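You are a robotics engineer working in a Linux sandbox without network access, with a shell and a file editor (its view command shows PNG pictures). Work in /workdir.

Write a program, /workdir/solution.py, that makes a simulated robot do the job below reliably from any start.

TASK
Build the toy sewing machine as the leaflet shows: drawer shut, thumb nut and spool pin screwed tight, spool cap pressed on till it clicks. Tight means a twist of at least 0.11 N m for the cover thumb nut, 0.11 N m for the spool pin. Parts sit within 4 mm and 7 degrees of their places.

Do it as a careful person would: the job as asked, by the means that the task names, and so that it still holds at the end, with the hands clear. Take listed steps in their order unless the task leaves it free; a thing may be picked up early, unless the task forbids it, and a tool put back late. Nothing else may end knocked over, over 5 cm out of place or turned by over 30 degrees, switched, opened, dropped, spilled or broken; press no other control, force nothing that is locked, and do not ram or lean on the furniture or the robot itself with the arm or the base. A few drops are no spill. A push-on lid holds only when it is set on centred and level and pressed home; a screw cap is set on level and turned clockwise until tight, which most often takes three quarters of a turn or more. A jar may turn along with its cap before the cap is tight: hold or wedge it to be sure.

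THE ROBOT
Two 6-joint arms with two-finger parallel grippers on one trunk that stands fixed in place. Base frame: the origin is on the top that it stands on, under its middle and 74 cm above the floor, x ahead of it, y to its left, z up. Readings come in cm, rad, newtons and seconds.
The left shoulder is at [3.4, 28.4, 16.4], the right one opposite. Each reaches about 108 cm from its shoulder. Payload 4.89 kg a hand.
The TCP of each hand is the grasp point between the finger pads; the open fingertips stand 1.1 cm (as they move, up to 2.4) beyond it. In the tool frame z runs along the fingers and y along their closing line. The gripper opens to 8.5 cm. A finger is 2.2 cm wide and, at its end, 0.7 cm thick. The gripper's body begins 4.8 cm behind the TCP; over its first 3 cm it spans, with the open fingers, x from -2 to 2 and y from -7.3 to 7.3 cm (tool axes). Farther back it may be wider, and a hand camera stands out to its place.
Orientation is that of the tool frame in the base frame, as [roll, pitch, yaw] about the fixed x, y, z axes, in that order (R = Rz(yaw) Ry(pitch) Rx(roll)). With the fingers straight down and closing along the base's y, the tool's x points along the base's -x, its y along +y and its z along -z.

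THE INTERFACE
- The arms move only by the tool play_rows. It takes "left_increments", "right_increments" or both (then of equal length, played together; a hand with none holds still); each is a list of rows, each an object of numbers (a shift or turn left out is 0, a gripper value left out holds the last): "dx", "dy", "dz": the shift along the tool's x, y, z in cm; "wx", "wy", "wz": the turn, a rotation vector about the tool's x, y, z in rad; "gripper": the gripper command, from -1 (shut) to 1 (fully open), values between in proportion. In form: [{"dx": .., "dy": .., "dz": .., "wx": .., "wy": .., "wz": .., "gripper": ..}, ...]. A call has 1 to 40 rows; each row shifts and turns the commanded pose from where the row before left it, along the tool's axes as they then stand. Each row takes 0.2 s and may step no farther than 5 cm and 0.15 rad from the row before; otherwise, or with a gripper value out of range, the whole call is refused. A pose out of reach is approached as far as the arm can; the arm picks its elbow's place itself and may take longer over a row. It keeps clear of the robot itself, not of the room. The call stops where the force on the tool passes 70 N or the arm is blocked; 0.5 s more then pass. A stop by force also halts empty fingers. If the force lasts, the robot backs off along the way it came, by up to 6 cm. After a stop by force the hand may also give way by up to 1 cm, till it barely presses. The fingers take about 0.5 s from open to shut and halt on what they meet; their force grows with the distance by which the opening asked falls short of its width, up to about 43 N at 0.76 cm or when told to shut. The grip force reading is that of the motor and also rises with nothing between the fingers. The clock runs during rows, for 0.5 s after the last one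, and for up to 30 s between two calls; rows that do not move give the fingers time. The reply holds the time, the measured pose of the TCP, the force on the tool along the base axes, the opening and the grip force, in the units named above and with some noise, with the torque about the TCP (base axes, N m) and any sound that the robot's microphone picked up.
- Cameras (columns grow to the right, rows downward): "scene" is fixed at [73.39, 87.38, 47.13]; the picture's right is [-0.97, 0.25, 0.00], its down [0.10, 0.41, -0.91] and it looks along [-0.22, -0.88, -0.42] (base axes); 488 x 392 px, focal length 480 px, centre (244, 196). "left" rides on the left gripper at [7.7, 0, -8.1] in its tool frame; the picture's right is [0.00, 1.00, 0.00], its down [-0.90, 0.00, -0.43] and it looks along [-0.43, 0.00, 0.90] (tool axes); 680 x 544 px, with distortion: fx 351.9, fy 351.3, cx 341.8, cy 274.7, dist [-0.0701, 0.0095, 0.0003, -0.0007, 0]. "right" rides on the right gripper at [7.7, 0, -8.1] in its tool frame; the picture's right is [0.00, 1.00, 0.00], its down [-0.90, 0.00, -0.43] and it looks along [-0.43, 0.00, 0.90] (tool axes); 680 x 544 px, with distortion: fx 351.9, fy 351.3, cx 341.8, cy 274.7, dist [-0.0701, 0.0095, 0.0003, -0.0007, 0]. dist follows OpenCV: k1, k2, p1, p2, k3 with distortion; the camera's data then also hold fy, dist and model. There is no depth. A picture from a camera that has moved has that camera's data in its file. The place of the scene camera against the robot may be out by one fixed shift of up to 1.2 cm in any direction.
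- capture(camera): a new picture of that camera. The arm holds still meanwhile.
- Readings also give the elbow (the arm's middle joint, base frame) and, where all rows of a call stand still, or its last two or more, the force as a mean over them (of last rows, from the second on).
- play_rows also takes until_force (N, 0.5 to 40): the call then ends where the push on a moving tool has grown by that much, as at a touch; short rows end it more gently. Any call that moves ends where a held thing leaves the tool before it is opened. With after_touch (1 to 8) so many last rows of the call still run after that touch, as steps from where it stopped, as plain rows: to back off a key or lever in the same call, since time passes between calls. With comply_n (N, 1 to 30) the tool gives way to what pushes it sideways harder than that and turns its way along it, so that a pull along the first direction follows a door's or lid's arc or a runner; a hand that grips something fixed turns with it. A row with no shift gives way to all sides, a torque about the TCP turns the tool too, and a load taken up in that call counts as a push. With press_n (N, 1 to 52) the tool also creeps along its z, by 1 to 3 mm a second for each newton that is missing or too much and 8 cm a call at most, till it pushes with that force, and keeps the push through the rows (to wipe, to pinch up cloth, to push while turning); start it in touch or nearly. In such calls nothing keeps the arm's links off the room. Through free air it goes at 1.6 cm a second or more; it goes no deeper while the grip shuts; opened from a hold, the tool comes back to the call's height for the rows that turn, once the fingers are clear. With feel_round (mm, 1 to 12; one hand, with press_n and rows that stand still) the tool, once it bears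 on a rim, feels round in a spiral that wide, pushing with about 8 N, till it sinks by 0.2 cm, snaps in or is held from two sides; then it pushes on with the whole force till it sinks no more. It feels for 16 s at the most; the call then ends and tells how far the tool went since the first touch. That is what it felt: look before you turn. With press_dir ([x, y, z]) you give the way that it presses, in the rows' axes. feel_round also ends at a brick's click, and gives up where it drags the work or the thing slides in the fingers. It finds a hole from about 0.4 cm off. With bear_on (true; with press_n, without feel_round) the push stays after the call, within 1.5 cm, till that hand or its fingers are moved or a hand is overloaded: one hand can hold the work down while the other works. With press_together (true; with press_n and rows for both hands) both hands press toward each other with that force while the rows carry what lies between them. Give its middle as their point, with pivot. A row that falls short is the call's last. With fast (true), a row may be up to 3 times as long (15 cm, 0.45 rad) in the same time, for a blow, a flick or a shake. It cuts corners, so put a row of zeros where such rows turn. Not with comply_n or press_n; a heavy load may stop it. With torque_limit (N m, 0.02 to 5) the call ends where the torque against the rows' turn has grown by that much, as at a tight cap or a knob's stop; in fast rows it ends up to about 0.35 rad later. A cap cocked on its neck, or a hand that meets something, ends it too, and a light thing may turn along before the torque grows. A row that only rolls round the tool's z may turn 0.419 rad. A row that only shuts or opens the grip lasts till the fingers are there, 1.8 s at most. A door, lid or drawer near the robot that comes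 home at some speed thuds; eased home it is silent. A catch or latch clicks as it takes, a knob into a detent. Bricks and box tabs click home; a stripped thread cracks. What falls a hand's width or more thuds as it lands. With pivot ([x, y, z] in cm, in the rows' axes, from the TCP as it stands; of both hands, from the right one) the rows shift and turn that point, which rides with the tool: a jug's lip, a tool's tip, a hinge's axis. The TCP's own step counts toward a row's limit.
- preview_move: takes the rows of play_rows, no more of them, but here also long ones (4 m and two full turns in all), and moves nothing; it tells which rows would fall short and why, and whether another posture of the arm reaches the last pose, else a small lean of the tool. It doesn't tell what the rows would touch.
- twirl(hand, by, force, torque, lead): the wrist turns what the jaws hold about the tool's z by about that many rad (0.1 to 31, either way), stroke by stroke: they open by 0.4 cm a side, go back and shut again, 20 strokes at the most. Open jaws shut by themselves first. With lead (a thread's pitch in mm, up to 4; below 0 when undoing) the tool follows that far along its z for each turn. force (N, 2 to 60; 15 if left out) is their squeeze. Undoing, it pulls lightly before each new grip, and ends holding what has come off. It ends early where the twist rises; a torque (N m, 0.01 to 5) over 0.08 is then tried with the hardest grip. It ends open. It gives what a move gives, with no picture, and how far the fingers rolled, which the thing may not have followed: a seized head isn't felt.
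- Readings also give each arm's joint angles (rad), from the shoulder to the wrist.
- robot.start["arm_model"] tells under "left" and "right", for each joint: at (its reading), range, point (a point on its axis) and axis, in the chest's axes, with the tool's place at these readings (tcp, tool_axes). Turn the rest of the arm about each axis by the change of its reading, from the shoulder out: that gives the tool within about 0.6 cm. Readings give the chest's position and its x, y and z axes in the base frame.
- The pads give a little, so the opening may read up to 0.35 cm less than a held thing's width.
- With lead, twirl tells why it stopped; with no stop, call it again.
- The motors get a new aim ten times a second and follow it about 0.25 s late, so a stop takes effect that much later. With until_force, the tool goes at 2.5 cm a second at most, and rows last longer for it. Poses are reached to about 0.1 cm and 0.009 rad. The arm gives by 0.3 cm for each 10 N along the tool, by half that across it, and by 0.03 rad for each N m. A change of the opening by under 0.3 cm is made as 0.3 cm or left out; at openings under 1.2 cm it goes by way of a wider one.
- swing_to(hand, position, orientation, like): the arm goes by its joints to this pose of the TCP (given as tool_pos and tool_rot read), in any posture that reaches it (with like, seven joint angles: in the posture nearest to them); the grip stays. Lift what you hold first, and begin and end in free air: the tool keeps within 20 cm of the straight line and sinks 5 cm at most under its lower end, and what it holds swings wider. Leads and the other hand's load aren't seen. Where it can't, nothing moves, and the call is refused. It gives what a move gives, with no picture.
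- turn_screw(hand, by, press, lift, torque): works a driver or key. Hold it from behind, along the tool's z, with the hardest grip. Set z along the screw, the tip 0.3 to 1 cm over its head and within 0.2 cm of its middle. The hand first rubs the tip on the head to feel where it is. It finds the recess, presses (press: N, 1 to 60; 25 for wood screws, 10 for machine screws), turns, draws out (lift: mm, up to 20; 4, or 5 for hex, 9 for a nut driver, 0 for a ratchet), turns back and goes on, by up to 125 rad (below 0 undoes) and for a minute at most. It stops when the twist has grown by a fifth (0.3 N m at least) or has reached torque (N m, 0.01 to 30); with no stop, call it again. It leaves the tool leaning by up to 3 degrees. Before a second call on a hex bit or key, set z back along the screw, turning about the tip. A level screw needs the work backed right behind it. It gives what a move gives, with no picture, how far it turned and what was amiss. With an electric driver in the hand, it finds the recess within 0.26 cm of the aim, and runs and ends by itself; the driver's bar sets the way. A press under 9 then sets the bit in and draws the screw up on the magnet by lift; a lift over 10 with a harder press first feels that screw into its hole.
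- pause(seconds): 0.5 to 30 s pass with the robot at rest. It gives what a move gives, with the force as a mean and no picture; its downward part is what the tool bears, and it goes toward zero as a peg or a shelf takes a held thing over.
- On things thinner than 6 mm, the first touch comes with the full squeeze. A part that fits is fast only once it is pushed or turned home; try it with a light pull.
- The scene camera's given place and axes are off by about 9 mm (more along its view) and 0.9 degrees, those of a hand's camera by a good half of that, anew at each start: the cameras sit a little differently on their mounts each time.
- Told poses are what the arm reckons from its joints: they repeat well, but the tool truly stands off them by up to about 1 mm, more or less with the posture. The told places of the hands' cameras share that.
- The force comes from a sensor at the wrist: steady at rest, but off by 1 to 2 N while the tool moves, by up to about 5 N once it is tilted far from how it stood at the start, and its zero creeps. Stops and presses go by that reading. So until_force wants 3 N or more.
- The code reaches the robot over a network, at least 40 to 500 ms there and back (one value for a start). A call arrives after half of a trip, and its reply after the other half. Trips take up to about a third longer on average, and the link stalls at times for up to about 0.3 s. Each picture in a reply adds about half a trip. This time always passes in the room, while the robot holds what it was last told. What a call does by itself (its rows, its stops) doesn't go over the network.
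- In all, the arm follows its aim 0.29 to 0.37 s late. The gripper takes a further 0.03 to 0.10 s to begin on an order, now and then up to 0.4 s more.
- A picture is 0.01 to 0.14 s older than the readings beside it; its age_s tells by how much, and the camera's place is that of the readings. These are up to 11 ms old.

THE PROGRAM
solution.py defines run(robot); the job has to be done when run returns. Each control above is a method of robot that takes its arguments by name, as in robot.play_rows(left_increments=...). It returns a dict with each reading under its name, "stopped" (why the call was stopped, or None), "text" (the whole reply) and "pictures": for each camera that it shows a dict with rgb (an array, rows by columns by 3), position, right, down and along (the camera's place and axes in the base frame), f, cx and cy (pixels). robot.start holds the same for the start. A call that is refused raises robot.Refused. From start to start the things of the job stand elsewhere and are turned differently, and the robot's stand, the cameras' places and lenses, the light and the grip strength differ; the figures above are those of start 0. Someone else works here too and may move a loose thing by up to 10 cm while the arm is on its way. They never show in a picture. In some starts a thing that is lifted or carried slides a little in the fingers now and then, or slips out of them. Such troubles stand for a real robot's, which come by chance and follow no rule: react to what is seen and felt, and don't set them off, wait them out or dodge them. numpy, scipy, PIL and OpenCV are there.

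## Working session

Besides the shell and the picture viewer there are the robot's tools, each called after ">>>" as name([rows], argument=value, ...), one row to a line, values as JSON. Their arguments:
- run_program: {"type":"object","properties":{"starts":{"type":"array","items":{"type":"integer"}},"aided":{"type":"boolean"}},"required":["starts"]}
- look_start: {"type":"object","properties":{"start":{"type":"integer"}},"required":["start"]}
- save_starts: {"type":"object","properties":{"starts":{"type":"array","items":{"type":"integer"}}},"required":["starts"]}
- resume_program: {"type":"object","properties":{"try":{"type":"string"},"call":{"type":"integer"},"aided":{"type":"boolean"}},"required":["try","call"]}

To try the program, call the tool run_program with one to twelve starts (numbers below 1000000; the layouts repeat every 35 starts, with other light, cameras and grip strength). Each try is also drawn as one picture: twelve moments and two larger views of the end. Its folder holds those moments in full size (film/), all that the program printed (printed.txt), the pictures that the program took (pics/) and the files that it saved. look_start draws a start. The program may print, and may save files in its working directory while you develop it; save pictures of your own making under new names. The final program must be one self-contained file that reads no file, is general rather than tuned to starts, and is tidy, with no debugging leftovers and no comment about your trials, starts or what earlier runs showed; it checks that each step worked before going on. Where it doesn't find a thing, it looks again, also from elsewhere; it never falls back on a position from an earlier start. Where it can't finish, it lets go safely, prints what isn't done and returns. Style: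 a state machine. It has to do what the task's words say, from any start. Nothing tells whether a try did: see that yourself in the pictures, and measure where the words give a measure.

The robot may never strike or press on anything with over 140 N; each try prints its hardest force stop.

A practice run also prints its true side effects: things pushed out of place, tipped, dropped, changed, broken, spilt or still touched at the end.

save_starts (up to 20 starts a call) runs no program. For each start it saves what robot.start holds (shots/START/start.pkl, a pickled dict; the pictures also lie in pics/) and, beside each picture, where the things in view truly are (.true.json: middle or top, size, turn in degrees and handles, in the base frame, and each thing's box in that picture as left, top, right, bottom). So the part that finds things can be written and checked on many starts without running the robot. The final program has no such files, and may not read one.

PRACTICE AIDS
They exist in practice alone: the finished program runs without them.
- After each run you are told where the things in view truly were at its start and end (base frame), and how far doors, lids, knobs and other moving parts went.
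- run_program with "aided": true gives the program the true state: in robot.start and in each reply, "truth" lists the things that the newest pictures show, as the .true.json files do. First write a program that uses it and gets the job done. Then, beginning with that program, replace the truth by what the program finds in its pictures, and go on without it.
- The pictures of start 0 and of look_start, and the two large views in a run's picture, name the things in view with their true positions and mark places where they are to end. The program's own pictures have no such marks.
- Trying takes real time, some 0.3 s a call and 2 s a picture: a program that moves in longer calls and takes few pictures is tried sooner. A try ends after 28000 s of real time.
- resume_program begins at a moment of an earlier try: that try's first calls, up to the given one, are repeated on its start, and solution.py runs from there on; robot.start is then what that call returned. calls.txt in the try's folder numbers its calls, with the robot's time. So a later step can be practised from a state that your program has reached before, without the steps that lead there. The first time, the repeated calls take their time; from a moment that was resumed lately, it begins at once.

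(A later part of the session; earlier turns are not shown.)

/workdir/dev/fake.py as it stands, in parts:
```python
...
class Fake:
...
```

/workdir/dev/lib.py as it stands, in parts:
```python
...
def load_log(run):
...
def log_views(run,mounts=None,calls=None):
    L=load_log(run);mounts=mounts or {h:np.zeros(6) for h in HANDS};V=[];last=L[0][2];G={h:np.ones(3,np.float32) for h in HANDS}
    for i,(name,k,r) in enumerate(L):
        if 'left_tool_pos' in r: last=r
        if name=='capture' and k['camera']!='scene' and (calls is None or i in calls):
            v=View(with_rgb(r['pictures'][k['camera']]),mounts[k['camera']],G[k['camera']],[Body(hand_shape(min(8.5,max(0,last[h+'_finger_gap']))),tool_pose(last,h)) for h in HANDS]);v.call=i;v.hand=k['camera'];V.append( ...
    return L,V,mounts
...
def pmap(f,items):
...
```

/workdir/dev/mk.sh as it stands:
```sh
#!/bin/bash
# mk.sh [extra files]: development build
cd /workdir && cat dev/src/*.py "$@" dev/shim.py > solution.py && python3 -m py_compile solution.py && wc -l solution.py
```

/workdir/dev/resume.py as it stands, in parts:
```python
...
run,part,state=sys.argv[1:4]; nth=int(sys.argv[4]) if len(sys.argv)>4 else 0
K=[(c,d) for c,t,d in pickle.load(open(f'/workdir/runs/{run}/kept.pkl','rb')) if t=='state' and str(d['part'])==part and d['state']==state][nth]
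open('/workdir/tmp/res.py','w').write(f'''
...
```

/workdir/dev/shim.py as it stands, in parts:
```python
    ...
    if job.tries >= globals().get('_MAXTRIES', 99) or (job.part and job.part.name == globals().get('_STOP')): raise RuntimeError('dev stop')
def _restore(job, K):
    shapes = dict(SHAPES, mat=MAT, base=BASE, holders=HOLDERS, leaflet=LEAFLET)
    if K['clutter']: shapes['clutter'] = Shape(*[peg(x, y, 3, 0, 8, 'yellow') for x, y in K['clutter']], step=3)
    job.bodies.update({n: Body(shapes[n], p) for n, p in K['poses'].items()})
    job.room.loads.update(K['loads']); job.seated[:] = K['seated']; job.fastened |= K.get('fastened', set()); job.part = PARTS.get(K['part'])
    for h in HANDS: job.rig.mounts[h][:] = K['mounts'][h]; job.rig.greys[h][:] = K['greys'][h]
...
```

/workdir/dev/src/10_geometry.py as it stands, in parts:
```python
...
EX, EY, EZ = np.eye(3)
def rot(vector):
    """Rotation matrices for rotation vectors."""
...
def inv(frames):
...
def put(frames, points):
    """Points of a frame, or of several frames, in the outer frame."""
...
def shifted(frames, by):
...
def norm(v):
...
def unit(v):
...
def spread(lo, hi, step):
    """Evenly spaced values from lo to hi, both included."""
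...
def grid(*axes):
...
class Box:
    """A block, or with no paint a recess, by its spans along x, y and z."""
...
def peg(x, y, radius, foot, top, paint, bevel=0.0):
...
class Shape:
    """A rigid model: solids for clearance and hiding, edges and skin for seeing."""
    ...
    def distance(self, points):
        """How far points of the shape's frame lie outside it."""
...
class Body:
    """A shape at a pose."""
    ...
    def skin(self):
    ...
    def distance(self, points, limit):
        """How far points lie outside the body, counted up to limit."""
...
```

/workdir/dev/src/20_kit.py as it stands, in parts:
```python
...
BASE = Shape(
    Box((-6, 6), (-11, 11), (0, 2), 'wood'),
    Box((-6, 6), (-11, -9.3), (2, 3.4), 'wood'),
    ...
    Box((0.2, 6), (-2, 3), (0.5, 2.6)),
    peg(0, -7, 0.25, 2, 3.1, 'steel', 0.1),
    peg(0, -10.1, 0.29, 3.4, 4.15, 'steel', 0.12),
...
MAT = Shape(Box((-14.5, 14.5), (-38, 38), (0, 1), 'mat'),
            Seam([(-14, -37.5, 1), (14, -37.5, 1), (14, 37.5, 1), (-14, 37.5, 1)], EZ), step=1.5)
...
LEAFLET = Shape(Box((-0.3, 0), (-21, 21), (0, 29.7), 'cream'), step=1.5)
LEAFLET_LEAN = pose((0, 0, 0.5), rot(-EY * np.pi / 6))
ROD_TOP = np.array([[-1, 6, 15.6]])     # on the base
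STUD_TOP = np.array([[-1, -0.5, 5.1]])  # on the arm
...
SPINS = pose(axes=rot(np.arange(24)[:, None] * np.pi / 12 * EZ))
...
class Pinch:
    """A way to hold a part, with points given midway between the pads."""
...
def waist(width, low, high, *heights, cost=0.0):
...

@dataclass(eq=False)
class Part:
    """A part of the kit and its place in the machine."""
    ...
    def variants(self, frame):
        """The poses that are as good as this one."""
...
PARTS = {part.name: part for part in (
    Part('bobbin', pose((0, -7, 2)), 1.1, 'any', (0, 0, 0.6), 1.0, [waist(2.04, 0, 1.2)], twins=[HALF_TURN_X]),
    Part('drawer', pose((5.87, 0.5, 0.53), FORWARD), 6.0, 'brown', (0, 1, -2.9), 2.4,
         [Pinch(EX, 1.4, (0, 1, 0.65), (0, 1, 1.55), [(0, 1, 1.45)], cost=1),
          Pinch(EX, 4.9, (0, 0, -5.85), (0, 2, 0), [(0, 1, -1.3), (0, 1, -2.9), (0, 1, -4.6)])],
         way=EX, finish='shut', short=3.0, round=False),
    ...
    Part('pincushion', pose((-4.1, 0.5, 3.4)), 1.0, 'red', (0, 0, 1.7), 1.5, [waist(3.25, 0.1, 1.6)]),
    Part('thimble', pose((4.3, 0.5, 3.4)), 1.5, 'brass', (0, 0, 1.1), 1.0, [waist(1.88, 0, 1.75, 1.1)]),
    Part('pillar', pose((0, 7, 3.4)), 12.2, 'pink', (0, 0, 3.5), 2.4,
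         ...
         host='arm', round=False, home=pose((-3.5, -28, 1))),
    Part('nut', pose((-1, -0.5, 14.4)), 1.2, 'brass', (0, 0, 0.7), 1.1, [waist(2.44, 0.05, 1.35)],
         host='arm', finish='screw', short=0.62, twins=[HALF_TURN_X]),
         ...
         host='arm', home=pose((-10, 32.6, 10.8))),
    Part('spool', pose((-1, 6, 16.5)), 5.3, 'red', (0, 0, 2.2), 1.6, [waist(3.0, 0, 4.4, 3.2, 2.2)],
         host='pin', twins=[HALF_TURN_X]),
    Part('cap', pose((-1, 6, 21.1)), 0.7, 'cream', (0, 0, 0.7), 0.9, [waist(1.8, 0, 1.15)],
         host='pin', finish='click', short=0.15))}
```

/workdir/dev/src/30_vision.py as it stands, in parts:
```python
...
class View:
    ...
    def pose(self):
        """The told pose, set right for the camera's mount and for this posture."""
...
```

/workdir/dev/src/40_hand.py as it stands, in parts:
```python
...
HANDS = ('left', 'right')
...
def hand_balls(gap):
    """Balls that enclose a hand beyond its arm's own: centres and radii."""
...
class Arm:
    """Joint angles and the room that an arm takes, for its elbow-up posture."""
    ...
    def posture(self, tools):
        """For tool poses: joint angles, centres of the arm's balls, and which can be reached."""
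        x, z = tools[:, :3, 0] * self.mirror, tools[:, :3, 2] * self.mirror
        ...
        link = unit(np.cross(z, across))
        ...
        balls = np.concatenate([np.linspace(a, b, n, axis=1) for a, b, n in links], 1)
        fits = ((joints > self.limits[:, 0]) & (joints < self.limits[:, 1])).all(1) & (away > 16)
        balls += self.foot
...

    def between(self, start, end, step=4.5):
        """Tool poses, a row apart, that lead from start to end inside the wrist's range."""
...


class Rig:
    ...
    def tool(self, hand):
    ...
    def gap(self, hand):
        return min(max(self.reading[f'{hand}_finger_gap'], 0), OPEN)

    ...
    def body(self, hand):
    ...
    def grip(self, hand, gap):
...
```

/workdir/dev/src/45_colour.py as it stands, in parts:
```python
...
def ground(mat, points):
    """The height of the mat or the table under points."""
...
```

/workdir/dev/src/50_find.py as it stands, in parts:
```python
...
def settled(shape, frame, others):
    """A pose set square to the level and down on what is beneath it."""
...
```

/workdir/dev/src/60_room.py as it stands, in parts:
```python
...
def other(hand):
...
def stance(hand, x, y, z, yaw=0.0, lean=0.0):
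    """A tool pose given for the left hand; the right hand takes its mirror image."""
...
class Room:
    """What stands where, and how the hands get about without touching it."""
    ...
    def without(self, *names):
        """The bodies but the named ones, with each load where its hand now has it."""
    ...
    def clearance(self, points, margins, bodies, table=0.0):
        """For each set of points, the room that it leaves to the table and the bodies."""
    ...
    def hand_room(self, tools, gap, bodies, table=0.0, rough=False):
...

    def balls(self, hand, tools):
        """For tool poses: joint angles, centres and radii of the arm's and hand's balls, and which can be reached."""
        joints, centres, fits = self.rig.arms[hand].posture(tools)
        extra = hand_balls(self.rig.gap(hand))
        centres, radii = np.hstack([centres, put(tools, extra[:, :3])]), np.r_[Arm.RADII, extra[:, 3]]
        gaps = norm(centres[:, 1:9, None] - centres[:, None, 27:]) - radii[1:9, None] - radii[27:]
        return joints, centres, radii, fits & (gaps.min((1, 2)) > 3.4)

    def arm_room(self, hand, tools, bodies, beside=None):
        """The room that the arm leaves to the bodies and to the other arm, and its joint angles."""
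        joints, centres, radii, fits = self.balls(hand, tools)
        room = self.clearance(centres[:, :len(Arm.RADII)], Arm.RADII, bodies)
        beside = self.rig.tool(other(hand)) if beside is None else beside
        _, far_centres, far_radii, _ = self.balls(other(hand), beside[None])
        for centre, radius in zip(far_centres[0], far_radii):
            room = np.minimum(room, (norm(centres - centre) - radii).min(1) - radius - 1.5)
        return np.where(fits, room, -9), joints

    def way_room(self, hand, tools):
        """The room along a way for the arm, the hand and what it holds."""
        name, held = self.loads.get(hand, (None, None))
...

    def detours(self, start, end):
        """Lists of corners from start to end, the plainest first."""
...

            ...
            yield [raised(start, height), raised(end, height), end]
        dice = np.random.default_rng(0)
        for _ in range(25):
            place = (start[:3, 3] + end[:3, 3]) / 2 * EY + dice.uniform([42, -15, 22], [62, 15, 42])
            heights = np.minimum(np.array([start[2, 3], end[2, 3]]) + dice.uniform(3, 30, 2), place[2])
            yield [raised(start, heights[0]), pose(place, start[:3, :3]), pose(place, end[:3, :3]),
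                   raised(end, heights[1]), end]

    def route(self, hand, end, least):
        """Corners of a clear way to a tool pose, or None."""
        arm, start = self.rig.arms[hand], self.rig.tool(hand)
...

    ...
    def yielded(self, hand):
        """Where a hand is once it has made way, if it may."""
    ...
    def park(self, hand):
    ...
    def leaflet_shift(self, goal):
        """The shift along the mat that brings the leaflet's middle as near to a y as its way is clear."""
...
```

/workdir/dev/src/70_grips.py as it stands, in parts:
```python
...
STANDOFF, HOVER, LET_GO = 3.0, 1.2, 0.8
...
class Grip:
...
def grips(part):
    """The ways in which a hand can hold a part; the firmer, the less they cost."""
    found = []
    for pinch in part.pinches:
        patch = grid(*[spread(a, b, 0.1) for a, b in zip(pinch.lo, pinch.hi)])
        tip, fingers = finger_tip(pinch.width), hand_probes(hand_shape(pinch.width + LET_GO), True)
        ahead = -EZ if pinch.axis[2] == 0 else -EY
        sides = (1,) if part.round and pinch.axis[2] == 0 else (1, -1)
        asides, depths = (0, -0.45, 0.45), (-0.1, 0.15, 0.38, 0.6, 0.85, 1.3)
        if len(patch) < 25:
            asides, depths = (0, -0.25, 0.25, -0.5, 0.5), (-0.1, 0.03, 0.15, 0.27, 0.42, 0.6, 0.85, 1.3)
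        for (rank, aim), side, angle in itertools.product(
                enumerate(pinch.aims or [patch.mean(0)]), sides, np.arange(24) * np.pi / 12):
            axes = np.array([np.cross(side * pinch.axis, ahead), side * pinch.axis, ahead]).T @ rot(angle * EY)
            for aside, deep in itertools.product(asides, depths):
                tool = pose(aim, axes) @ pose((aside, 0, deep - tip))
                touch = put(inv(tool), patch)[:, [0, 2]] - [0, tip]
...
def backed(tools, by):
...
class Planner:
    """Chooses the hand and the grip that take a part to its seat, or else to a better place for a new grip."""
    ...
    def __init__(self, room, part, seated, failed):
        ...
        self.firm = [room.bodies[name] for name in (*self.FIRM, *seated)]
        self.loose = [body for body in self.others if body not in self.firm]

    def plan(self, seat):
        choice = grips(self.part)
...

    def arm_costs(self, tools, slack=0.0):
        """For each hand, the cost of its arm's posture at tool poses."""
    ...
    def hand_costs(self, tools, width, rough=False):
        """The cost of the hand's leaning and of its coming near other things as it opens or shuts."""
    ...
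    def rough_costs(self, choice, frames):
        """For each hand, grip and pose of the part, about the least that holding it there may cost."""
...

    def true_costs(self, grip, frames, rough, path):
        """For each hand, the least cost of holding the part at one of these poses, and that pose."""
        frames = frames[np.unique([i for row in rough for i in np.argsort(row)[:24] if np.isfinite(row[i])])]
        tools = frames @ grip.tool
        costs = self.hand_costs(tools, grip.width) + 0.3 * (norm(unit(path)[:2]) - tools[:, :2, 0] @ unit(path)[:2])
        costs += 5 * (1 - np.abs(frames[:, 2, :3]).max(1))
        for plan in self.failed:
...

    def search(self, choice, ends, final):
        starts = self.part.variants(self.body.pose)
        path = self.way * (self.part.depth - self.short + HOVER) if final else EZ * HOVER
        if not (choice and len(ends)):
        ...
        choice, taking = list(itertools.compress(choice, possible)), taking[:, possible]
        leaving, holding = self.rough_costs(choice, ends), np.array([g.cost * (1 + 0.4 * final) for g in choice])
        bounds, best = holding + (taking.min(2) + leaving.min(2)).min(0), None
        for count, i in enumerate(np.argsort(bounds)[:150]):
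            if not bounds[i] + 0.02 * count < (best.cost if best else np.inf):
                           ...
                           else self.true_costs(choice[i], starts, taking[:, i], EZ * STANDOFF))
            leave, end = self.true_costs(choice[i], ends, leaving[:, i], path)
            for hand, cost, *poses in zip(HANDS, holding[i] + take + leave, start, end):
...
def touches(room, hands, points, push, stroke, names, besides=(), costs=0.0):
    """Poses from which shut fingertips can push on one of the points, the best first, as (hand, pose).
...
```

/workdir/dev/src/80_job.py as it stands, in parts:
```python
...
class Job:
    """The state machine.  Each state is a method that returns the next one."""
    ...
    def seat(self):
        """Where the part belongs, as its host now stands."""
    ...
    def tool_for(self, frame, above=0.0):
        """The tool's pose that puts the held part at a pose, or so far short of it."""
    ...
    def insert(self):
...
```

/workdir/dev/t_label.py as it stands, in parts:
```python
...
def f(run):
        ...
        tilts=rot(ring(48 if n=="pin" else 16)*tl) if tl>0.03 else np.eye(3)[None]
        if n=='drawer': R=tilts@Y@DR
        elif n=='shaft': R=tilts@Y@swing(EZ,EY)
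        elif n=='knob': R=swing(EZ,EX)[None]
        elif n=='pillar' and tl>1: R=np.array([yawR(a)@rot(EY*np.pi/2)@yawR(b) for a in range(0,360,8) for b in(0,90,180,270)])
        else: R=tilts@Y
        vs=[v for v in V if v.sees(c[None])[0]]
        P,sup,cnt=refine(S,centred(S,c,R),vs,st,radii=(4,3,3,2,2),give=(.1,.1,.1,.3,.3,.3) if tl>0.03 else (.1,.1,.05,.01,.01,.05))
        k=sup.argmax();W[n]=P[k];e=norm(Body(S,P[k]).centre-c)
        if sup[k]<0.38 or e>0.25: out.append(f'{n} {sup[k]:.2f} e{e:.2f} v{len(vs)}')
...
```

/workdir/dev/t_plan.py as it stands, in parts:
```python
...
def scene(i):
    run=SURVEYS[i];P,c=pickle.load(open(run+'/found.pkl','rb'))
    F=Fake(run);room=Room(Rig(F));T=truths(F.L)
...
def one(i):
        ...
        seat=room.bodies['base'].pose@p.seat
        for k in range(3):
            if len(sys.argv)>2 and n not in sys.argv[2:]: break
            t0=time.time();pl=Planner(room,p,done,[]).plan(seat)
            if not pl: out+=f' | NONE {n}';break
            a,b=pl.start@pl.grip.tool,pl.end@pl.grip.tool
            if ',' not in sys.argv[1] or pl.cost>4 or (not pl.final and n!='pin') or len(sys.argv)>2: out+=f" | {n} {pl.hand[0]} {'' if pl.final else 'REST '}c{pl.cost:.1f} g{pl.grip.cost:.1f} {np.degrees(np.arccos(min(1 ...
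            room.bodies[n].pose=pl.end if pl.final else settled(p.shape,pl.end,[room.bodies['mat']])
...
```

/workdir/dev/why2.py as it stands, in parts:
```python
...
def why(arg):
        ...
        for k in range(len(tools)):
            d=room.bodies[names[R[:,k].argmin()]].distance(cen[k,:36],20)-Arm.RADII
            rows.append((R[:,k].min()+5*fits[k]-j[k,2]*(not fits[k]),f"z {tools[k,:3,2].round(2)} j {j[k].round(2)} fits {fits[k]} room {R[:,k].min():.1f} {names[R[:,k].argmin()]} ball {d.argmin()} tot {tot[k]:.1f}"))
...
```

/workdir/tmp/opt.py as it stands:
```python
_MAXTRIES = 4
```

```bash
cd /workdir && dev/nt.sh 017_start9 "== knob locate" "== arm locate" | grep -v -e "gripped" -e "before pick" -e "look: no" | cut -c1-150; python3 - <<'EOF'
import sys;sys.path.insert(0,'dev')
from t_plan import *
for run in ('017_start9','017_start3','015_start23'):
    L=load_log('runs/'+run);last=None;o=[]
    for i,(n,k,r) in enumerate(L):
        for t in r.get('truth') or []:
            if t['name']=='tension knob':
                s=str([v for a,v in t.items() if a in('centre','yaw','turn','tilt','turned')])
                if s!=last: o.append((i,s));last=s
    print(run,o[-4:])
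print({a:v for a,v in t.items()})
EOF
cat >> dev/lib.py <<'EOF'
def job_at(run,call):
    """a Job on a stand-in robot, as it was at the last state begun at or before a call"""
    from fake import Fake
    F=Fake('runs/'+run);K=[(c,d) for c,t,d in pickle.load(open(f'runs/{run}/kept.pkl','rb')) if t=='state' and c<=call][-1]
    job=Job(F);r=[r for _,_,r in F.L[:call+1] if 'left_tool_pos' in r][-1];F.r=job.rig.reading=dict(r,stopped=None);job.rig.aims={h:job.rig.tool(h) for h in HANDS}
    src=open(_d+'/shim.py').read();exec(src[src.index('def _restore'):],globals());_restore(job,K[1]);return job
EOF
python3 - <<'EOF'
import sys;sys.path.insert(0,'dev')
from t_plan import *
for call in (425,434):
    j=job_at('017_start3',call);room=j.room;end=backed(j.plan.start@j.plan.grip.tool,3);start=j.rig.tool('left');arm=j.rig.arms['left']
    print(arm.posture(np.array([start,end]))[0].round(2),[room.way_room('left',t[None]).ravel().round(1) for t in(start,end)],room.route('left',end,.1) is not None)
    for c in list(room.detours(start,end))[2:12:3]:
        tools=np.vstack([arm.between(a,b,1.5) for a,b in itertools.pairwise([start,*c])]);r=room.way_room('left',tools);k=r.min(0).argmin();print('  ',k,len(tools),r[:,k].round(1),arm.posture(tools[[k]])[0].round(2))
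EOF
```

```text
[289] == knob locate
[295] located .41 .13 .02 [57.59 36.34 4.07] tilt 95.76
[295] plan right True 5.72 1.59 2.80 4.80 [ .99 .02 -.1 -.10 .49 -.86] [ 1. -.00 .00 .00 -. -1. ]
[310] machine .61 [-.05 .01 .00]
[310] held [.32 .32 .34] 3
[310] aligned: in tool [-.04 .07 .06 . .01 -.01]
[310] == knob steady
[312] advance 2.20 [2.24 .07 .00] [-.01 .74 -.39]
[313] advance 1.80 [1.74 .03 .00] [-.32 .54 -.3 ]
[314] advance .90 [.85 .06 .00] [ .3 .44 -.4 ]
[315] advance 0 [-.05 .01 .00] [ .5 .32 -.34]
[322] machine .63 [ .02 .03 -.00]
[322] check [.41 .46 .46] .00 .04 .00
017_start9 [(541, '[[45.7, 12.7, 8.2], 98.0, 93]'), (542, '[[45.8, 12.7, 8.2], 98.0, 93]'), (545, '[[45.7, 12.7, 8.2], 99.0, 93]'), (547, '[[45.7, 12.7, 8.2], 100.0, 94]')]
017_start3 [(588, '[[47.5, 2.5, 8.2], 95.0, 94]'), (592, '[[47.5, 2.6, 8.2], 95.0, 94]'), (595, '[[47.4, 2.6, 8.2], 95.0, 94]'), (702, '[[47.4, 2.7, 8.2], 94.0, 94]')]
015_start23 [(389, '[[46.6, 2.4, 8.2], 94.0, 94]'), (445, '[[46.8, 2.5, 8.2], 94.0, 93]'), (447, '[[46.7, 2.5, 8.2], 95.0, 94]'), (449, '[[46.6, 2.6, 8.2], 95.0, 94]')]
{'name': 'spool cap', 'centre': [43.6, 1.3, 22.8], 'size': [1.8, 1.8, 1.4], 'yaw': 164.0, 'tilt': 0, 'foot_top_z': [22.1, 23.5]}
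[[-0.07 -0.26  1.33  1.06  1.57 -0.07]
 [-0.41  0.22  2.18  2.17  1.12  1.08]] [array([2., 2.]), array([-5.9,  2. ])] False
   43 48 [-6.4  2. ] [[-0.41  0.11  2.11  1.99  1.12  1.08]]
   16 63 [-9.  2.] [[-0.31  0.21  0.35  0.46  1.3   0.59]]
   50 55 [-6.4  2. ] [[-0.41  0.11  2.11  2.    1.12  1.08]]
   47 52 [-6.4  2. ] [[-0.41  0.11  2.11  2.    1.12  1.08]]
[[-0.14  0.45  1.69  1.94  1.62  1.46]
 [-0.41  0.21  2.19  2.19  1.12 -2.03]] [array([0.4, 2. ]), array([-5.4,  2. ])] False
   23 30 [-6.  2.] [[-0.39  0.13  2.09  2.03  1.16 -1.73]]
   42 47 [-5.6  2. ] [[-0.41  0.1   2.12  2.01  1.12 -2.03]]
   26 55 [-8.1  2. ] [[-0.16  0.05  1.82  1.73  1.33 -0.29]]
   67 72 [-5.6  2. ] [[-0.41  0.1   2.12  2.01  1.12 -2.03]]
```

```bash
cd /workdir && python3 - <<'EOF'
import sys;sys.path.insert(0,'dev')
from t_plan import *
for call in (426,):
    j=job_at('017_start3',call);room=j.room;end=backed(j.plan.start@j.plan.grip.tool,3);start=j.rig.tool('left');arm=j.rig.arms['left']
    print([j.rig.tool(h)[:3,3].round(0) for h in HANDS],room.way_room('left',end[None]).ravel(),[ (n,list(k)) for n,k,r in j.rig.robot.L[424:428]])
    arm=j.rig.arms['right'];start=j.rig.tool('right');end=stance('right',*Room.PARKED)
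    print(arm.posture(np.array([start,end]))[0].round(2),[room.way_room('right',t[None]).ravel().round(1) for t in(start,end)],room.route('right',end,.1) is not None)
    for c in list(room.detours(start,end))[0:14:3]:
        tools=np.vstack([arm.between(a,b,1.5) for a,b in itertools.pairwise([start,*c])]);r=room.way_room('right',tools);k=r.min(0).argmin();print('  ',k,len(tools),r[:,k].round(1),tools[k,:3,3].round(0),arm.posture(tools[[k]])[0].round(2))
EOF
```

```text
[array([40., 31., 52.]), array([55., 37.,  8.])] [-5.852  2.   ] [('play_rows', ['right_increments']), ('capture', ['camera']), ('play_rows', ['left_increments']), ('play_rows', ['left_increments'])]
[[ 0.9   0.98  1.05  2.61  1.68  0.23]
 [-0.07 -0.27  1.34  1.07  1.57 -0.07]] [array([2., 2.]), array([2., 2.])] False
   1 55 [-9.  2.] [55. 34. 10.] [[0.88 0.91 1.14 2.61 1.67 0.24]]
   1 86 [-9.  2.] [55. 37. 11.] [[0.9  0.95 1.03 2.56 1.68 0.23]]
   1 106 [-9.  2.] [55. 37. 11.] [[0.9  0.95 1.03 2.56 1.68 0.23]]
   1 72 [-9.  2.] [55. 37. 11.] [[0.9  0.95 1.03 2.56 1.68 0.23]]
   1 73 [-9.  2.] [55. 37. 11.] [[0.9  0.95 1.03 2.56 1.68 0.23]]
```

```bash
cd /workdir && python3 - <<'EOF'
from dev.ed import *
sub(40,"""centres of the arm's balls, and which can be reached.""","""centres of the arm's balls, and how far the joints are from their limits.""")
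between(40,"        fits = ((joints > self.limits[:, 0])","    def between","""        slack = np.minimum(joints - self.limits[:, 0], self.limits[:, 1] - joints).min(1)
        return joints, (balls + self.foot) * self.mirror, np.minimum(slack, away / 16 - 1)

""")
between(60,"    def balls(self","    def way_room",'''    def balls(self, hand, tools):
        """For tool poses: joint angles, centres and radii of the arm's balls, and the room that it leaves itself."""
        joints, centres, slack = self.rig.arms[hand].posture(tools)
        extra = hand_balls(self.rig.gap(hand))
        centres, radii = np.hstack([centres, put(tools, extra[:, :3])]), np.r_[Arm.RADII, extra[:, 3]]
        folded = norm(centres[:, 1:9, None] - centres[:, None, 27:]) - radii[1:9, None] - radii[27:] - 3.1
        trunk = np.maximum(np.abs(centres[..., 1]) - 7, centres[..., 0] - 5.5) - radii
        return joints, centres, radii, np.min([15 * slack, folded.min((1, 2)), trunk.min(1)], 0)

    def arm_room(self, hand, tools, bodies, beside=None):
        """The room that the arm leaves to the bodies and to the other arm, and its joint angles."""
        joints, centres, radii, room = self.balls(hand, tools)
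        room = np.minimum(room, self.clearance(centres[:, :len(Arm.RADII)], Arm.RADII, bodies))
        beside = self.rig.tool(other(hand)) if beside is None else beside
        _, far_centres, far_radii, _ = self.balls(other(hand), beside[None])
        for centre, radius in zip(far_centres[0], far_radii):
            room = np.minimum(room, (norm(centres - centre) - radii).min(1) - radius - 1.5)
        return room, joints

''')
between(20,"    Box((-6, 6), (-11, 11), (0, 2), 'wood'),","    peg(0, -7, 0.25","""    Box((-6, 6), (-11, -9.3), (0, 3.4), 'wood'),
    Box((-6, 6), (-9.3, -4.7), (0, 2), 'wood'),
    Box((-6, 6), (-4.7, -2), (0, 3.4), 'wood'),
    Box((-6, 0), (-2, 3), (0, 3.4), 'wood'),
    *[Box((0, 6), (-2, 3), z, 'wood') for z in ((0, 0.5), (2.6, 3.4))],
    Box((-6, 6), (3, 11), (0, 3.4), 'wood'),
""")
EOF
for r in 017_start7 017_start11; do grep -n "== drawer \(steady\|check\)" runs/$r/notes.txt | cut -d: -f2 | tr '\n' ' '; echo; done
python3 - <<'EOF'
import sys;sys.path.insert(0,'dev')
from t_plan import *
import re
for run in ('017_start7','017_start11'):
  for l in open(f'runs/{run}/notes.txt'):
    if '== drawer steady' in l:
        j=job_at(run,int(l[1:].split()[0]));room=j.room;L=room.bodies['leaflet'];print(run,j.plan.hand,L.centre.round(1),j.bodies['base'].centre.round(1));L.pose=shifted(L.pose,room.leaflet_shift(0))
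        ends = [j.tool_for(j.seat(), above) for above in (j.part.short, j.part.depth + HOVER)]
        spots = grid([-4.5, -2, 0.5], spread(-9, 9, 1.5), [3.4]);h=other(j.plan.hand)
        T=touches(room,[h],put(j.bodies['base'].pose, spots), -EZ, -0.6, (), ends,0.12 * np.abs(spots[:, 1] - j.part.seat[1, 3] / 2))
        print(ends[0][:3].round(2).T.tolist(),[(t[:3,3].round(1).tolist(),room.route(h,t,.1) is not None) for _,t in T]);break
EOF
```

```text
[102 52s] == drawer steady [114 59s] == drawer check [169 70s] == drawer steady [181 77s] == drawer check 
017_start11 right [24.8 -2.6 13.3] [ 45.5 -10.    8.8]
[[1.0, 0.0, -0.0], [0.0, -1.0, 0.0], [-0.0, -0.0, -1.0], [53.56, -9.44, 4.11]] [([42.7, -9.6, 8.4], False), ([40.2, -11.9, 8.3], False), ([40.2, -13.4, 8.3], False), ([40.6, -2.1, 8.3], True)]
```

```bash
cd /workdir && python3 - <<'EOF'
from dev.ed import *
between(60,"        dice = np.random.default_rng(0)\n        for _ in range(25):","    def route",'''        dice = np.random.default_rng(0)
        for _ in range(20):
            first, last = (shifted(tool, dice.uniform(3, 24) * unit(dice.normal(0.5 * EZ - tool[:3, 2], 0.3)))
                           for tool in (start, end))
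            place = (start[:3, 3] + end[:3, 3]) / 2 * EY + dice.uniform([42, -15, 22], [62, 15, 42])
            yield [first, last, end]
            yield [first, pose(place, start[:3, :3]), pose(place, end[:3, :3]), last, end]

''')
sub(20,"ROD_TOP = np","DRAWER_WAY = Shape(Box((6, 16.2), (-3.9, 4.9), (0, 3), 'wood'), step=1.5)\nROD_TOP = np")
sub(20,'''@dataclass(eq=False)
class Part:''','''def end_to_end(length, radius):
    return Pinch(EZ, length, (-0.7 * radius, -0.7 * radius, length / 2), (0.7 * radius, 0.7 * radius, length / 2), cost=2)


@dataclass(eq=False)
class Part:''')
sub(20,"[waist(2.04, 0, 1.2)], twins","[waist(2.04, 0, 1.2), end_to_end(1.2, 1)],\n         twins")
sub(20,"[waist(2.44, 0.05, 1.35)]","[waist(2.44, 0.05, 1.35), end_to_end(1.4, 1.1)]")
sub(20,"[waist(3.0, 0, 4.4, 3.2, 2.2)]","[waist(3.0, 0, 4.4, 3.2, 2.2), end_to_end(4.4, 1.4)]")
sub(20,"[waist(1.8, 0, 1.15)]","[waist(1.8, 0, 1.15), end_to_end(1.42, 0.6)]")
sub(20,"1.0, [waist(1.88, 0, 1.75, 1.1)]","1.0,\n         [waist(1.88, 0, 1.75, 1.1), end_to_end(2.2, 0.4)]")
between(70,"    def plan(self, seat):","    def arm_costs",'''    def plan(self, seat, aside=False):
        """The best next move.  With aside, the part is only to be laid on a free spot."""
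        choice = every = grips(self.part)
        for hand, (_, held) in self.room.loads.items():
            axial = abs(held[2, 2]) > 0.99 and norm(held[:2, 3]) < 0.5
            choice = [Grip(inv(held), round(self.room.rig.gap(hand), 1), 0, axial)]
        ends = self.part.variants(shifted(seat, self.short * self.way))
        best = None if aside else self.search(list(filter(self.seats, choice)), ends)
        if best and best.cost < 4.5:
            return best
        some = [grip for i, grip in enumerate(every) if grip.axial or i * 0.618034 % 1 * len(every) < 700]
        holding = np.array([grip.cost for grip in some])
        ahead = np.where(list(map(self.seats, some)), 1.4 * holding + self.rough_costs(some, ends).min(2), np.inf)
        for rests in filter(len, self.rests(seat)):
            onward = np.zeros(len(rests))
            if not aside:
                there = self.rough_costs(some, rests)
                onward = np.minimum((there + ahead[..., None]).min((0, 1)), 12) + 0.7 * (1 + len(self.failed))
                ahead = np.minimum(ahead, holding + (there + onward).min(2))
            move = self.search(choice, rests, onward)
            if move and not (best and best.cost < move.cost):
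                best = move
            if best and best.cost < (3 if aside else 7.5):
                break
        return best

    def seats(self, grip):
        """Whether a grip will do for the last move."""
        return grip.axial or self.part.finish != 'screw'

    def rests(self, seat):
        """Sets of poses on free spots of the mat: the right way up, a quarter turn from it, and as the part lies."""
        shape, mat = self.part.shape, self.room.bodies['mat']
        around = [body for body in self.others if body is not mat] + self.kept_free
        spots = put(mat.pose, grid(spread(-11, 11, 1), spread(-34, 34, 1), [1.5]))
        free = np.min([body.distance(spots, 9) for body in around], 0)
        worth, places = free - 0.06 * norm(spots - self.body.centre) - 0.15 * np.abs(spots[:, 0] - 52), []
        for _ in range(4):
            places.append(spots[np.argmax(worth)])
            worth[norm(spots - places[-1]) < 7] = -np.inf
        squat = shape.size[2] < 1.2 * shape.size[0] and self.part.round and seat[2, 2] > 0.9
        for axes in (rot([0 * EX] + [0.35 * EX, -0.35 * EX] * bool(squat)) @ self.part.seat[:3, :3],
                     rot(np.array([EX, -EX, EY, -EY]) * np.pi / 2) @ self.part.seat[:3, :3],
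                     settled(shape, self.part.variants(self.body.pose)[0], [mat])[:3, :3]):
            axes = (SPINS[::2, None, :3, :3] @ axes).reshape(-1, 3, 3)
            poses = pose(np.array(places)[:, None], axes).reshape(-1, 4, 4) @ pose(-shape.centre)
            poses[:, 2, 3] += MAT.hi[2] - put(poses, shape.skin)[..., 2].min(1)
            points = put(poses, shape.skin[::4])
            yield poses[(self.room.clearance(points, 0, around) > 0.8) & (ground(mat, points) > 0).all(1)]

''')
sub(70,"""        self.loose = [body for body in self.others if body not in self.firm]
""","""        self.loose = [body for body in self.others if body not in self.firm]
        self.kept_free = [] if 'drawer' in seated else [Body(DRAWER_WAY, room.bodies['base'].pose)]
""")
sub(70,"def true_costs(self, grip, frames, rough, path):","def true_costs(self, grip, frames, rough, path, onward=0.0):")
sub(70,"""        frames = frames[np.unique([i for row in rough for i in np.argsort(row)[:24] if np.isfinite(row[i])])]
""","""        which = np.unique([i for row in rough for i in np.argsort(row)[:24] if np.isfinite(row[i])])
        frames, onward = frames[which], np.broadcast_to(onward, len(frames))[which]
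""")
sub(70,"costs += 5 * (1 - np.abs(frames[:, 2, :3]).max(1))","costs += onward + 5 * (1 - np.abs(frames[:, 2, :3]).max(1))")
sub(70,"""    def search(self, choice, ends, final):
        starts = self.part.variants(self.body.pose)
""","""    def search(self, choice, ends, onward=0.0):
        \"\"\"The best move to one of the ends: to the seat, or to rests with the cost of going on from each.\"\"\"
        starts, final = self.part.variants(self.body.pose), np.isscalar(onward)
""")
sub(70,"""        leaving, holding = self.rough_costs(choice, ends), np.array([g.cost * (1 + 0.4 * final) for g in choice])
""","""        leaving = self.rough_costs(choice, ends) + onward
        holding = np.array([grip.cost * (1 + 0.4 * final) for grip in choice])
""")
sub(70,"leaving[:, i], path)","leaving[:, i], path, onward)")
between(70,"    found = []\n    for hand in hands:",None,'''    found = []
    for hand in hands:
        rooms, joints = room.arm_room(hand, along[:len(tools)], room.without(), room.yielded(other(hand)))
        for beside in besides or [room.yielded(other(hand))]:
            rooms = np.minimum(rooms, room.arm_room(hand, along, bodies, beside)[0].reshape(2, -1).min(0))
        total = worth + 0.5 * rooms - 9 * (rooms < 0.3) - 0.1 * np.abs(joints[:, 5])
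        for _ in range(8):
            best = np.argmax(total)
            found += [(total[best], hand, along[best])] * bool(total[best] > -3)
            total -= 0.3 * (norm(tools[:, :3, 3] - tools[best, :3, 3]) < 3) + 9 * (np.arange(len(tools)) == best)
    return [choice[1:] for choice in sorted(found, key=lambda choice: -choice[0])]


''')
sub('/workdir/dev/t_plan.py',"""        for k in range(3):
""","""        if n=='drawer':
            for m,q in PARTS.items():
                if m not in('drawer','bobbin') and Body(DRAWER_WAY,room.bodies['base'].pose).distance(room.bodies[m].skin,1).min()<0:
                    pl=Planner(room,q,done,[]).plan(room.bodies['base'].pose@q.seat,True);out+=f' | ASIDE {m} '+(f'{pl.cost:.1f}' if pl else 'NONE')
                    if pl: room.bodies[m].pose=settled(q.shape,pl.end,[room.bodies['mat']])
        failed=[]
        for k in range(4):
""")
sub('/workdir/dev/t_plan.py',"pl=Planner(room,p,done,[]).plan(seat)\n","pl=Planner(room,p,done,failed).plan(seat);failed.append(pl)\n")
sub('/workdir/dev/t_plan.py',"pl.cost>4 or (not pl.final and n!='pin')","pl.cost>4.5+3*(not pl.final) or (not pl.final and k)")
EOF
dev/mk.sh tmp/opt.py; python3 dev/t_plan.py "*range(24)," > tmp/plan_all.txt; tail -n +2 tmp/plan_all.txt | cut -c1-300 | tr '\n' ';'
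```

```text
2367 solution.py
0 L4.8>0.0: | ASIDE pincushion 1.1 | ASIDE cap 1.6 | thimble l c5.2 g1.8 43/45 [25s];1 L-8.4>-0.0: [17s];2 L1.1: [14s];3 L1.0: | pin l REST c5.7 g1.3 45/45 [22s];4 L9.6>0.0: | ASIDE cap 1.5 [16s];5 L-5.0>-0.0: | ASIDE cap 1.6 | thimble l c4.9 g1.5 30/60 [33s];6 L2.9>0.0: | thimble l c5.0 g1.6 58/30 [15s];7 L0.4: | ASIDE cap 1.6 [17s];8 L5.1>0.0: [15s];9 L11.5>0.0: | ASIDE pillar 0.4 | ASIDE cap 1.5 | pin l REST c5.7 g1.1 30/60 [23s];10 L-6.9>-0.0: | ASIDE cap 1.6 | thimble l REST c8.0 g1.1 2/0 | thimble l c4.7 g1.5 30/60 [29s];11 L-2.6>-0.0: | ASIDE cap 1.6 [17s];12 L-5.6>-0.0: | bobbin l REST c9.7 g1.5 15/0 | bobbin l c6.9 g2.3 60/30 | thimble l c5.7 g1.1 15/75 [44s];13 L2.9>0.0: | ASIDE shaft 1.0 | ASIDE cap 1.5 | NONE nut [40s];14 L0.2: | ASIDE cap 1.5 | pin l REST c5.7 g1.3 45/45 [19s];15 L6.7>0.0: | ASIDE cap 1.5 [18s];16 L4.2>0.0: | bobbin l c6.3 g2.0 12/45 [21s];17 L1.0: | ASIDE cap 1.5 [16s];18 L-2.0: | ASIDE pillar 0.4 | thimble l c4.7 g1.5 30/60 [27s];19 L10.1>0.0: | ASIDE cap 1.5 | thimble l c4.5 g1.6 54/30 | pin l REST c5.7 g1.1 30/60 [22s];20 L5.4>0.0: [17s];21 L9.0>0.0: | ASIDE pillar 0.4 [23s];22 L-2.7>-0.0: | ASIDE cap 1.6 [18s];23 L0.5: | ASIDE pincushion 1.1 [19s];
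```

```bash
cd /workdir && sed -i 's/cen\[k,:36\]/cen[k,:37]/' dev/why2.py && python3 - <<'EOF'
from dev.ed import *
sub(70,"np.argsort(bounds)[:150]","np.argsort(bounds)[:700]")
sub(70,"""            leave, end = self.true_costs(""","""            if np.isinf(take).all():
                continue
            leave, end = self.true_costs(""")
EOF
echo "_MAXTRIES = 5" > tmp/opt.py; dev/mk.sh tmp/opt.py; python3 dev/t_plan.py 13, nut | tail -1
cat > tmp/t21.py <<'EOF'
import sys;sys.path.insert(0,'dev')
from t_plan import *
def f(i):
    P,c=pickle.load(open(SURVEYS[i]+'/found.pkl','rb'));room=scene(i);L=room.bodies['leaflet'];L.pose=P['leaflet'];y0=L.centre[1];out=f'{i}:'
    for h in HANDS: room.rig.robot.r[h+'_finger_gap']=0
    room.rig.reading=room.rig.robot.r
    for h in HANDS: room.park(h)
    for goal in (0,y0):
        shift=room.leaflet_shift(goal)
        if norm(shift)<2: break
        edge = put(L.pose, grid([-0.15], [-np.sign(shift[1]) * LEAFLET.hi[1]], spread(6, 20, 2)))
        T=touches(room,HANDS,edge,unit(shift),norm(shift),['leaflet'],(),0.2*np.abs(edge-L.centre)[:,0])
        ok=[(h,t) for h,t in T[:5] if room.route(h,t,.1) is not None]
        out+=f' {len(T)}/{len(ok)}'+(f' {ok[0][0][0]} z{ok[0][1][2,3]:.0f} {ok[0][1][:2,2].round(1)}' if ok else '')
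        L.pose=shifted(L.pose,shift)
    return out
print(' ;'.join(pmap(f,range(24))))
EOF
python3 tmp/t21.py
```

```text
2522 solution.py
13 L2.9>0.0: | ASIDE shaft 1.0 | ASIDE cap 1.5 | NONE nut [13s]
0: 16/5 l z16 [-0.4  0. ] 16/5 r z13 [-0.4  0. ] ;1: 16/5 r z11 [-0.4 -0. ] 16/5 l z19 [-0.4 -0. ] ;2: ;3: ;4: 16/5 l z18 [-0.4 -0. ] 16/5 r z11 [-0.4 -0. ] ;5: 16/5 r z11 [-0.4  0. ] 16/5 l z19 [-0.4  0. ] ;6: 16/5 l z14 [-0.4 -0. ] 16/5 r z16 [-0.4 -0. ] ;7: ;8: 16/5 l z14 [-0.4 -0. ] 16/5 r z16 [-0.4 -0. ] ;9: 16/5 l z13 [-0.4  0. ] 16/5 r z18 [-0.4  0. ] ;10: 16/5 r z14 [-0.4  0. ] 16/5 l z16 [-0.4  0. ] ;11: 16/5 r z14 [-0.4 -0. ] 16/5 l z16 [-0.4 -0. ] ;12: 16/5 r z18 [-0.4  0. ] 16/5 l z11 [-0.4  0. ] ;13: 16/5 l z13 [-0.4  0. ] 16/5 r z18 [-0.4  0. ] ;14: ;15: 16/5 l z13 [-0.4  0. ] 16/5 r z18 [-0.4  0. ] ;16: 16/5 l z13 [-0.4 -0. ] 16/5 r z18 [-0.4 -0. ] ;17: ;18: ;19: 16/5 l z14 [-0.4 -0. ] ;20: 16/5 l z18 [-0.4  0. ] 16/5 r z13 [-0.4  0. ] ;21: 16/5 l z16 [-0.4 -0. ] 16/5 r z14 [-0.4 -0. ] ;22: 16/5 r z19 [-0.4  0. ] 16/5 l z9 [-0.4  0. ] ;23:
```

```bash
cd /workdir && cat > tmp/t22.py <<'EOF'
import sys;sys.path.insert(0,'dev')
from t_plan import *
room=scene(13);done=[]
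for m,p in PARTS.items():
    seat=room.bodies['base'].pose@p.seat
    if m=='nut': break
    room.bodies[m].pose=seat;done.append(m)
P=Planner(room,p,done,[]);G=grips(p);starts=p.variants(P.body.pose);c=P.rough_costs(G,starts)
idx=np.argwhere(np.isfinite(c).any(0));T=np.array([starts[j]@G[i].tool for i,j in idx])
fine=P.hand_costs(T,2.44);print(len(T),np.isfinite(fine).sum())
for k in np.argsort(fine)[:6]:
    i,j=idx[k];t=T[[k]];al=np.vstack([backed(t,1.5),backed(t,3),shifted(t,3*EZ)])
    print(i,j,fine[k].round(1),t[0,:3,2].round(2),room.hand_room(al,3.24,P.others).round(2),P.true_costs(G[i],starts,c[:,i],EZ*3)[0])
EOF
python3 tmp/t22.py
```

```text
680 10
514 34 0.6 [ 0.13 -0.22 -0.97] [0.54 1.33 1.08] [inf inf]
64 14 0.6 [ 0.13 -0.22 -0.97] [0.54 1.33 1.08] [inf inf]
515 34 0.8 [ 0.13 -0.22 -0.97] [0.51 1.22 0.95] [inf inf]
65 14 0.8 [ 0.13 -0.22 -0.97] [0.51 1.22 0.95] [inf inf]
516 34 1.1 [ 0.13 -0.22 -0.97] [0.48 1.12 0.83] [inf inf]
66 14 1.1 [ 0.13 -0.22 -0.97] [0.48 1.12 0.83] [inf inf]
```

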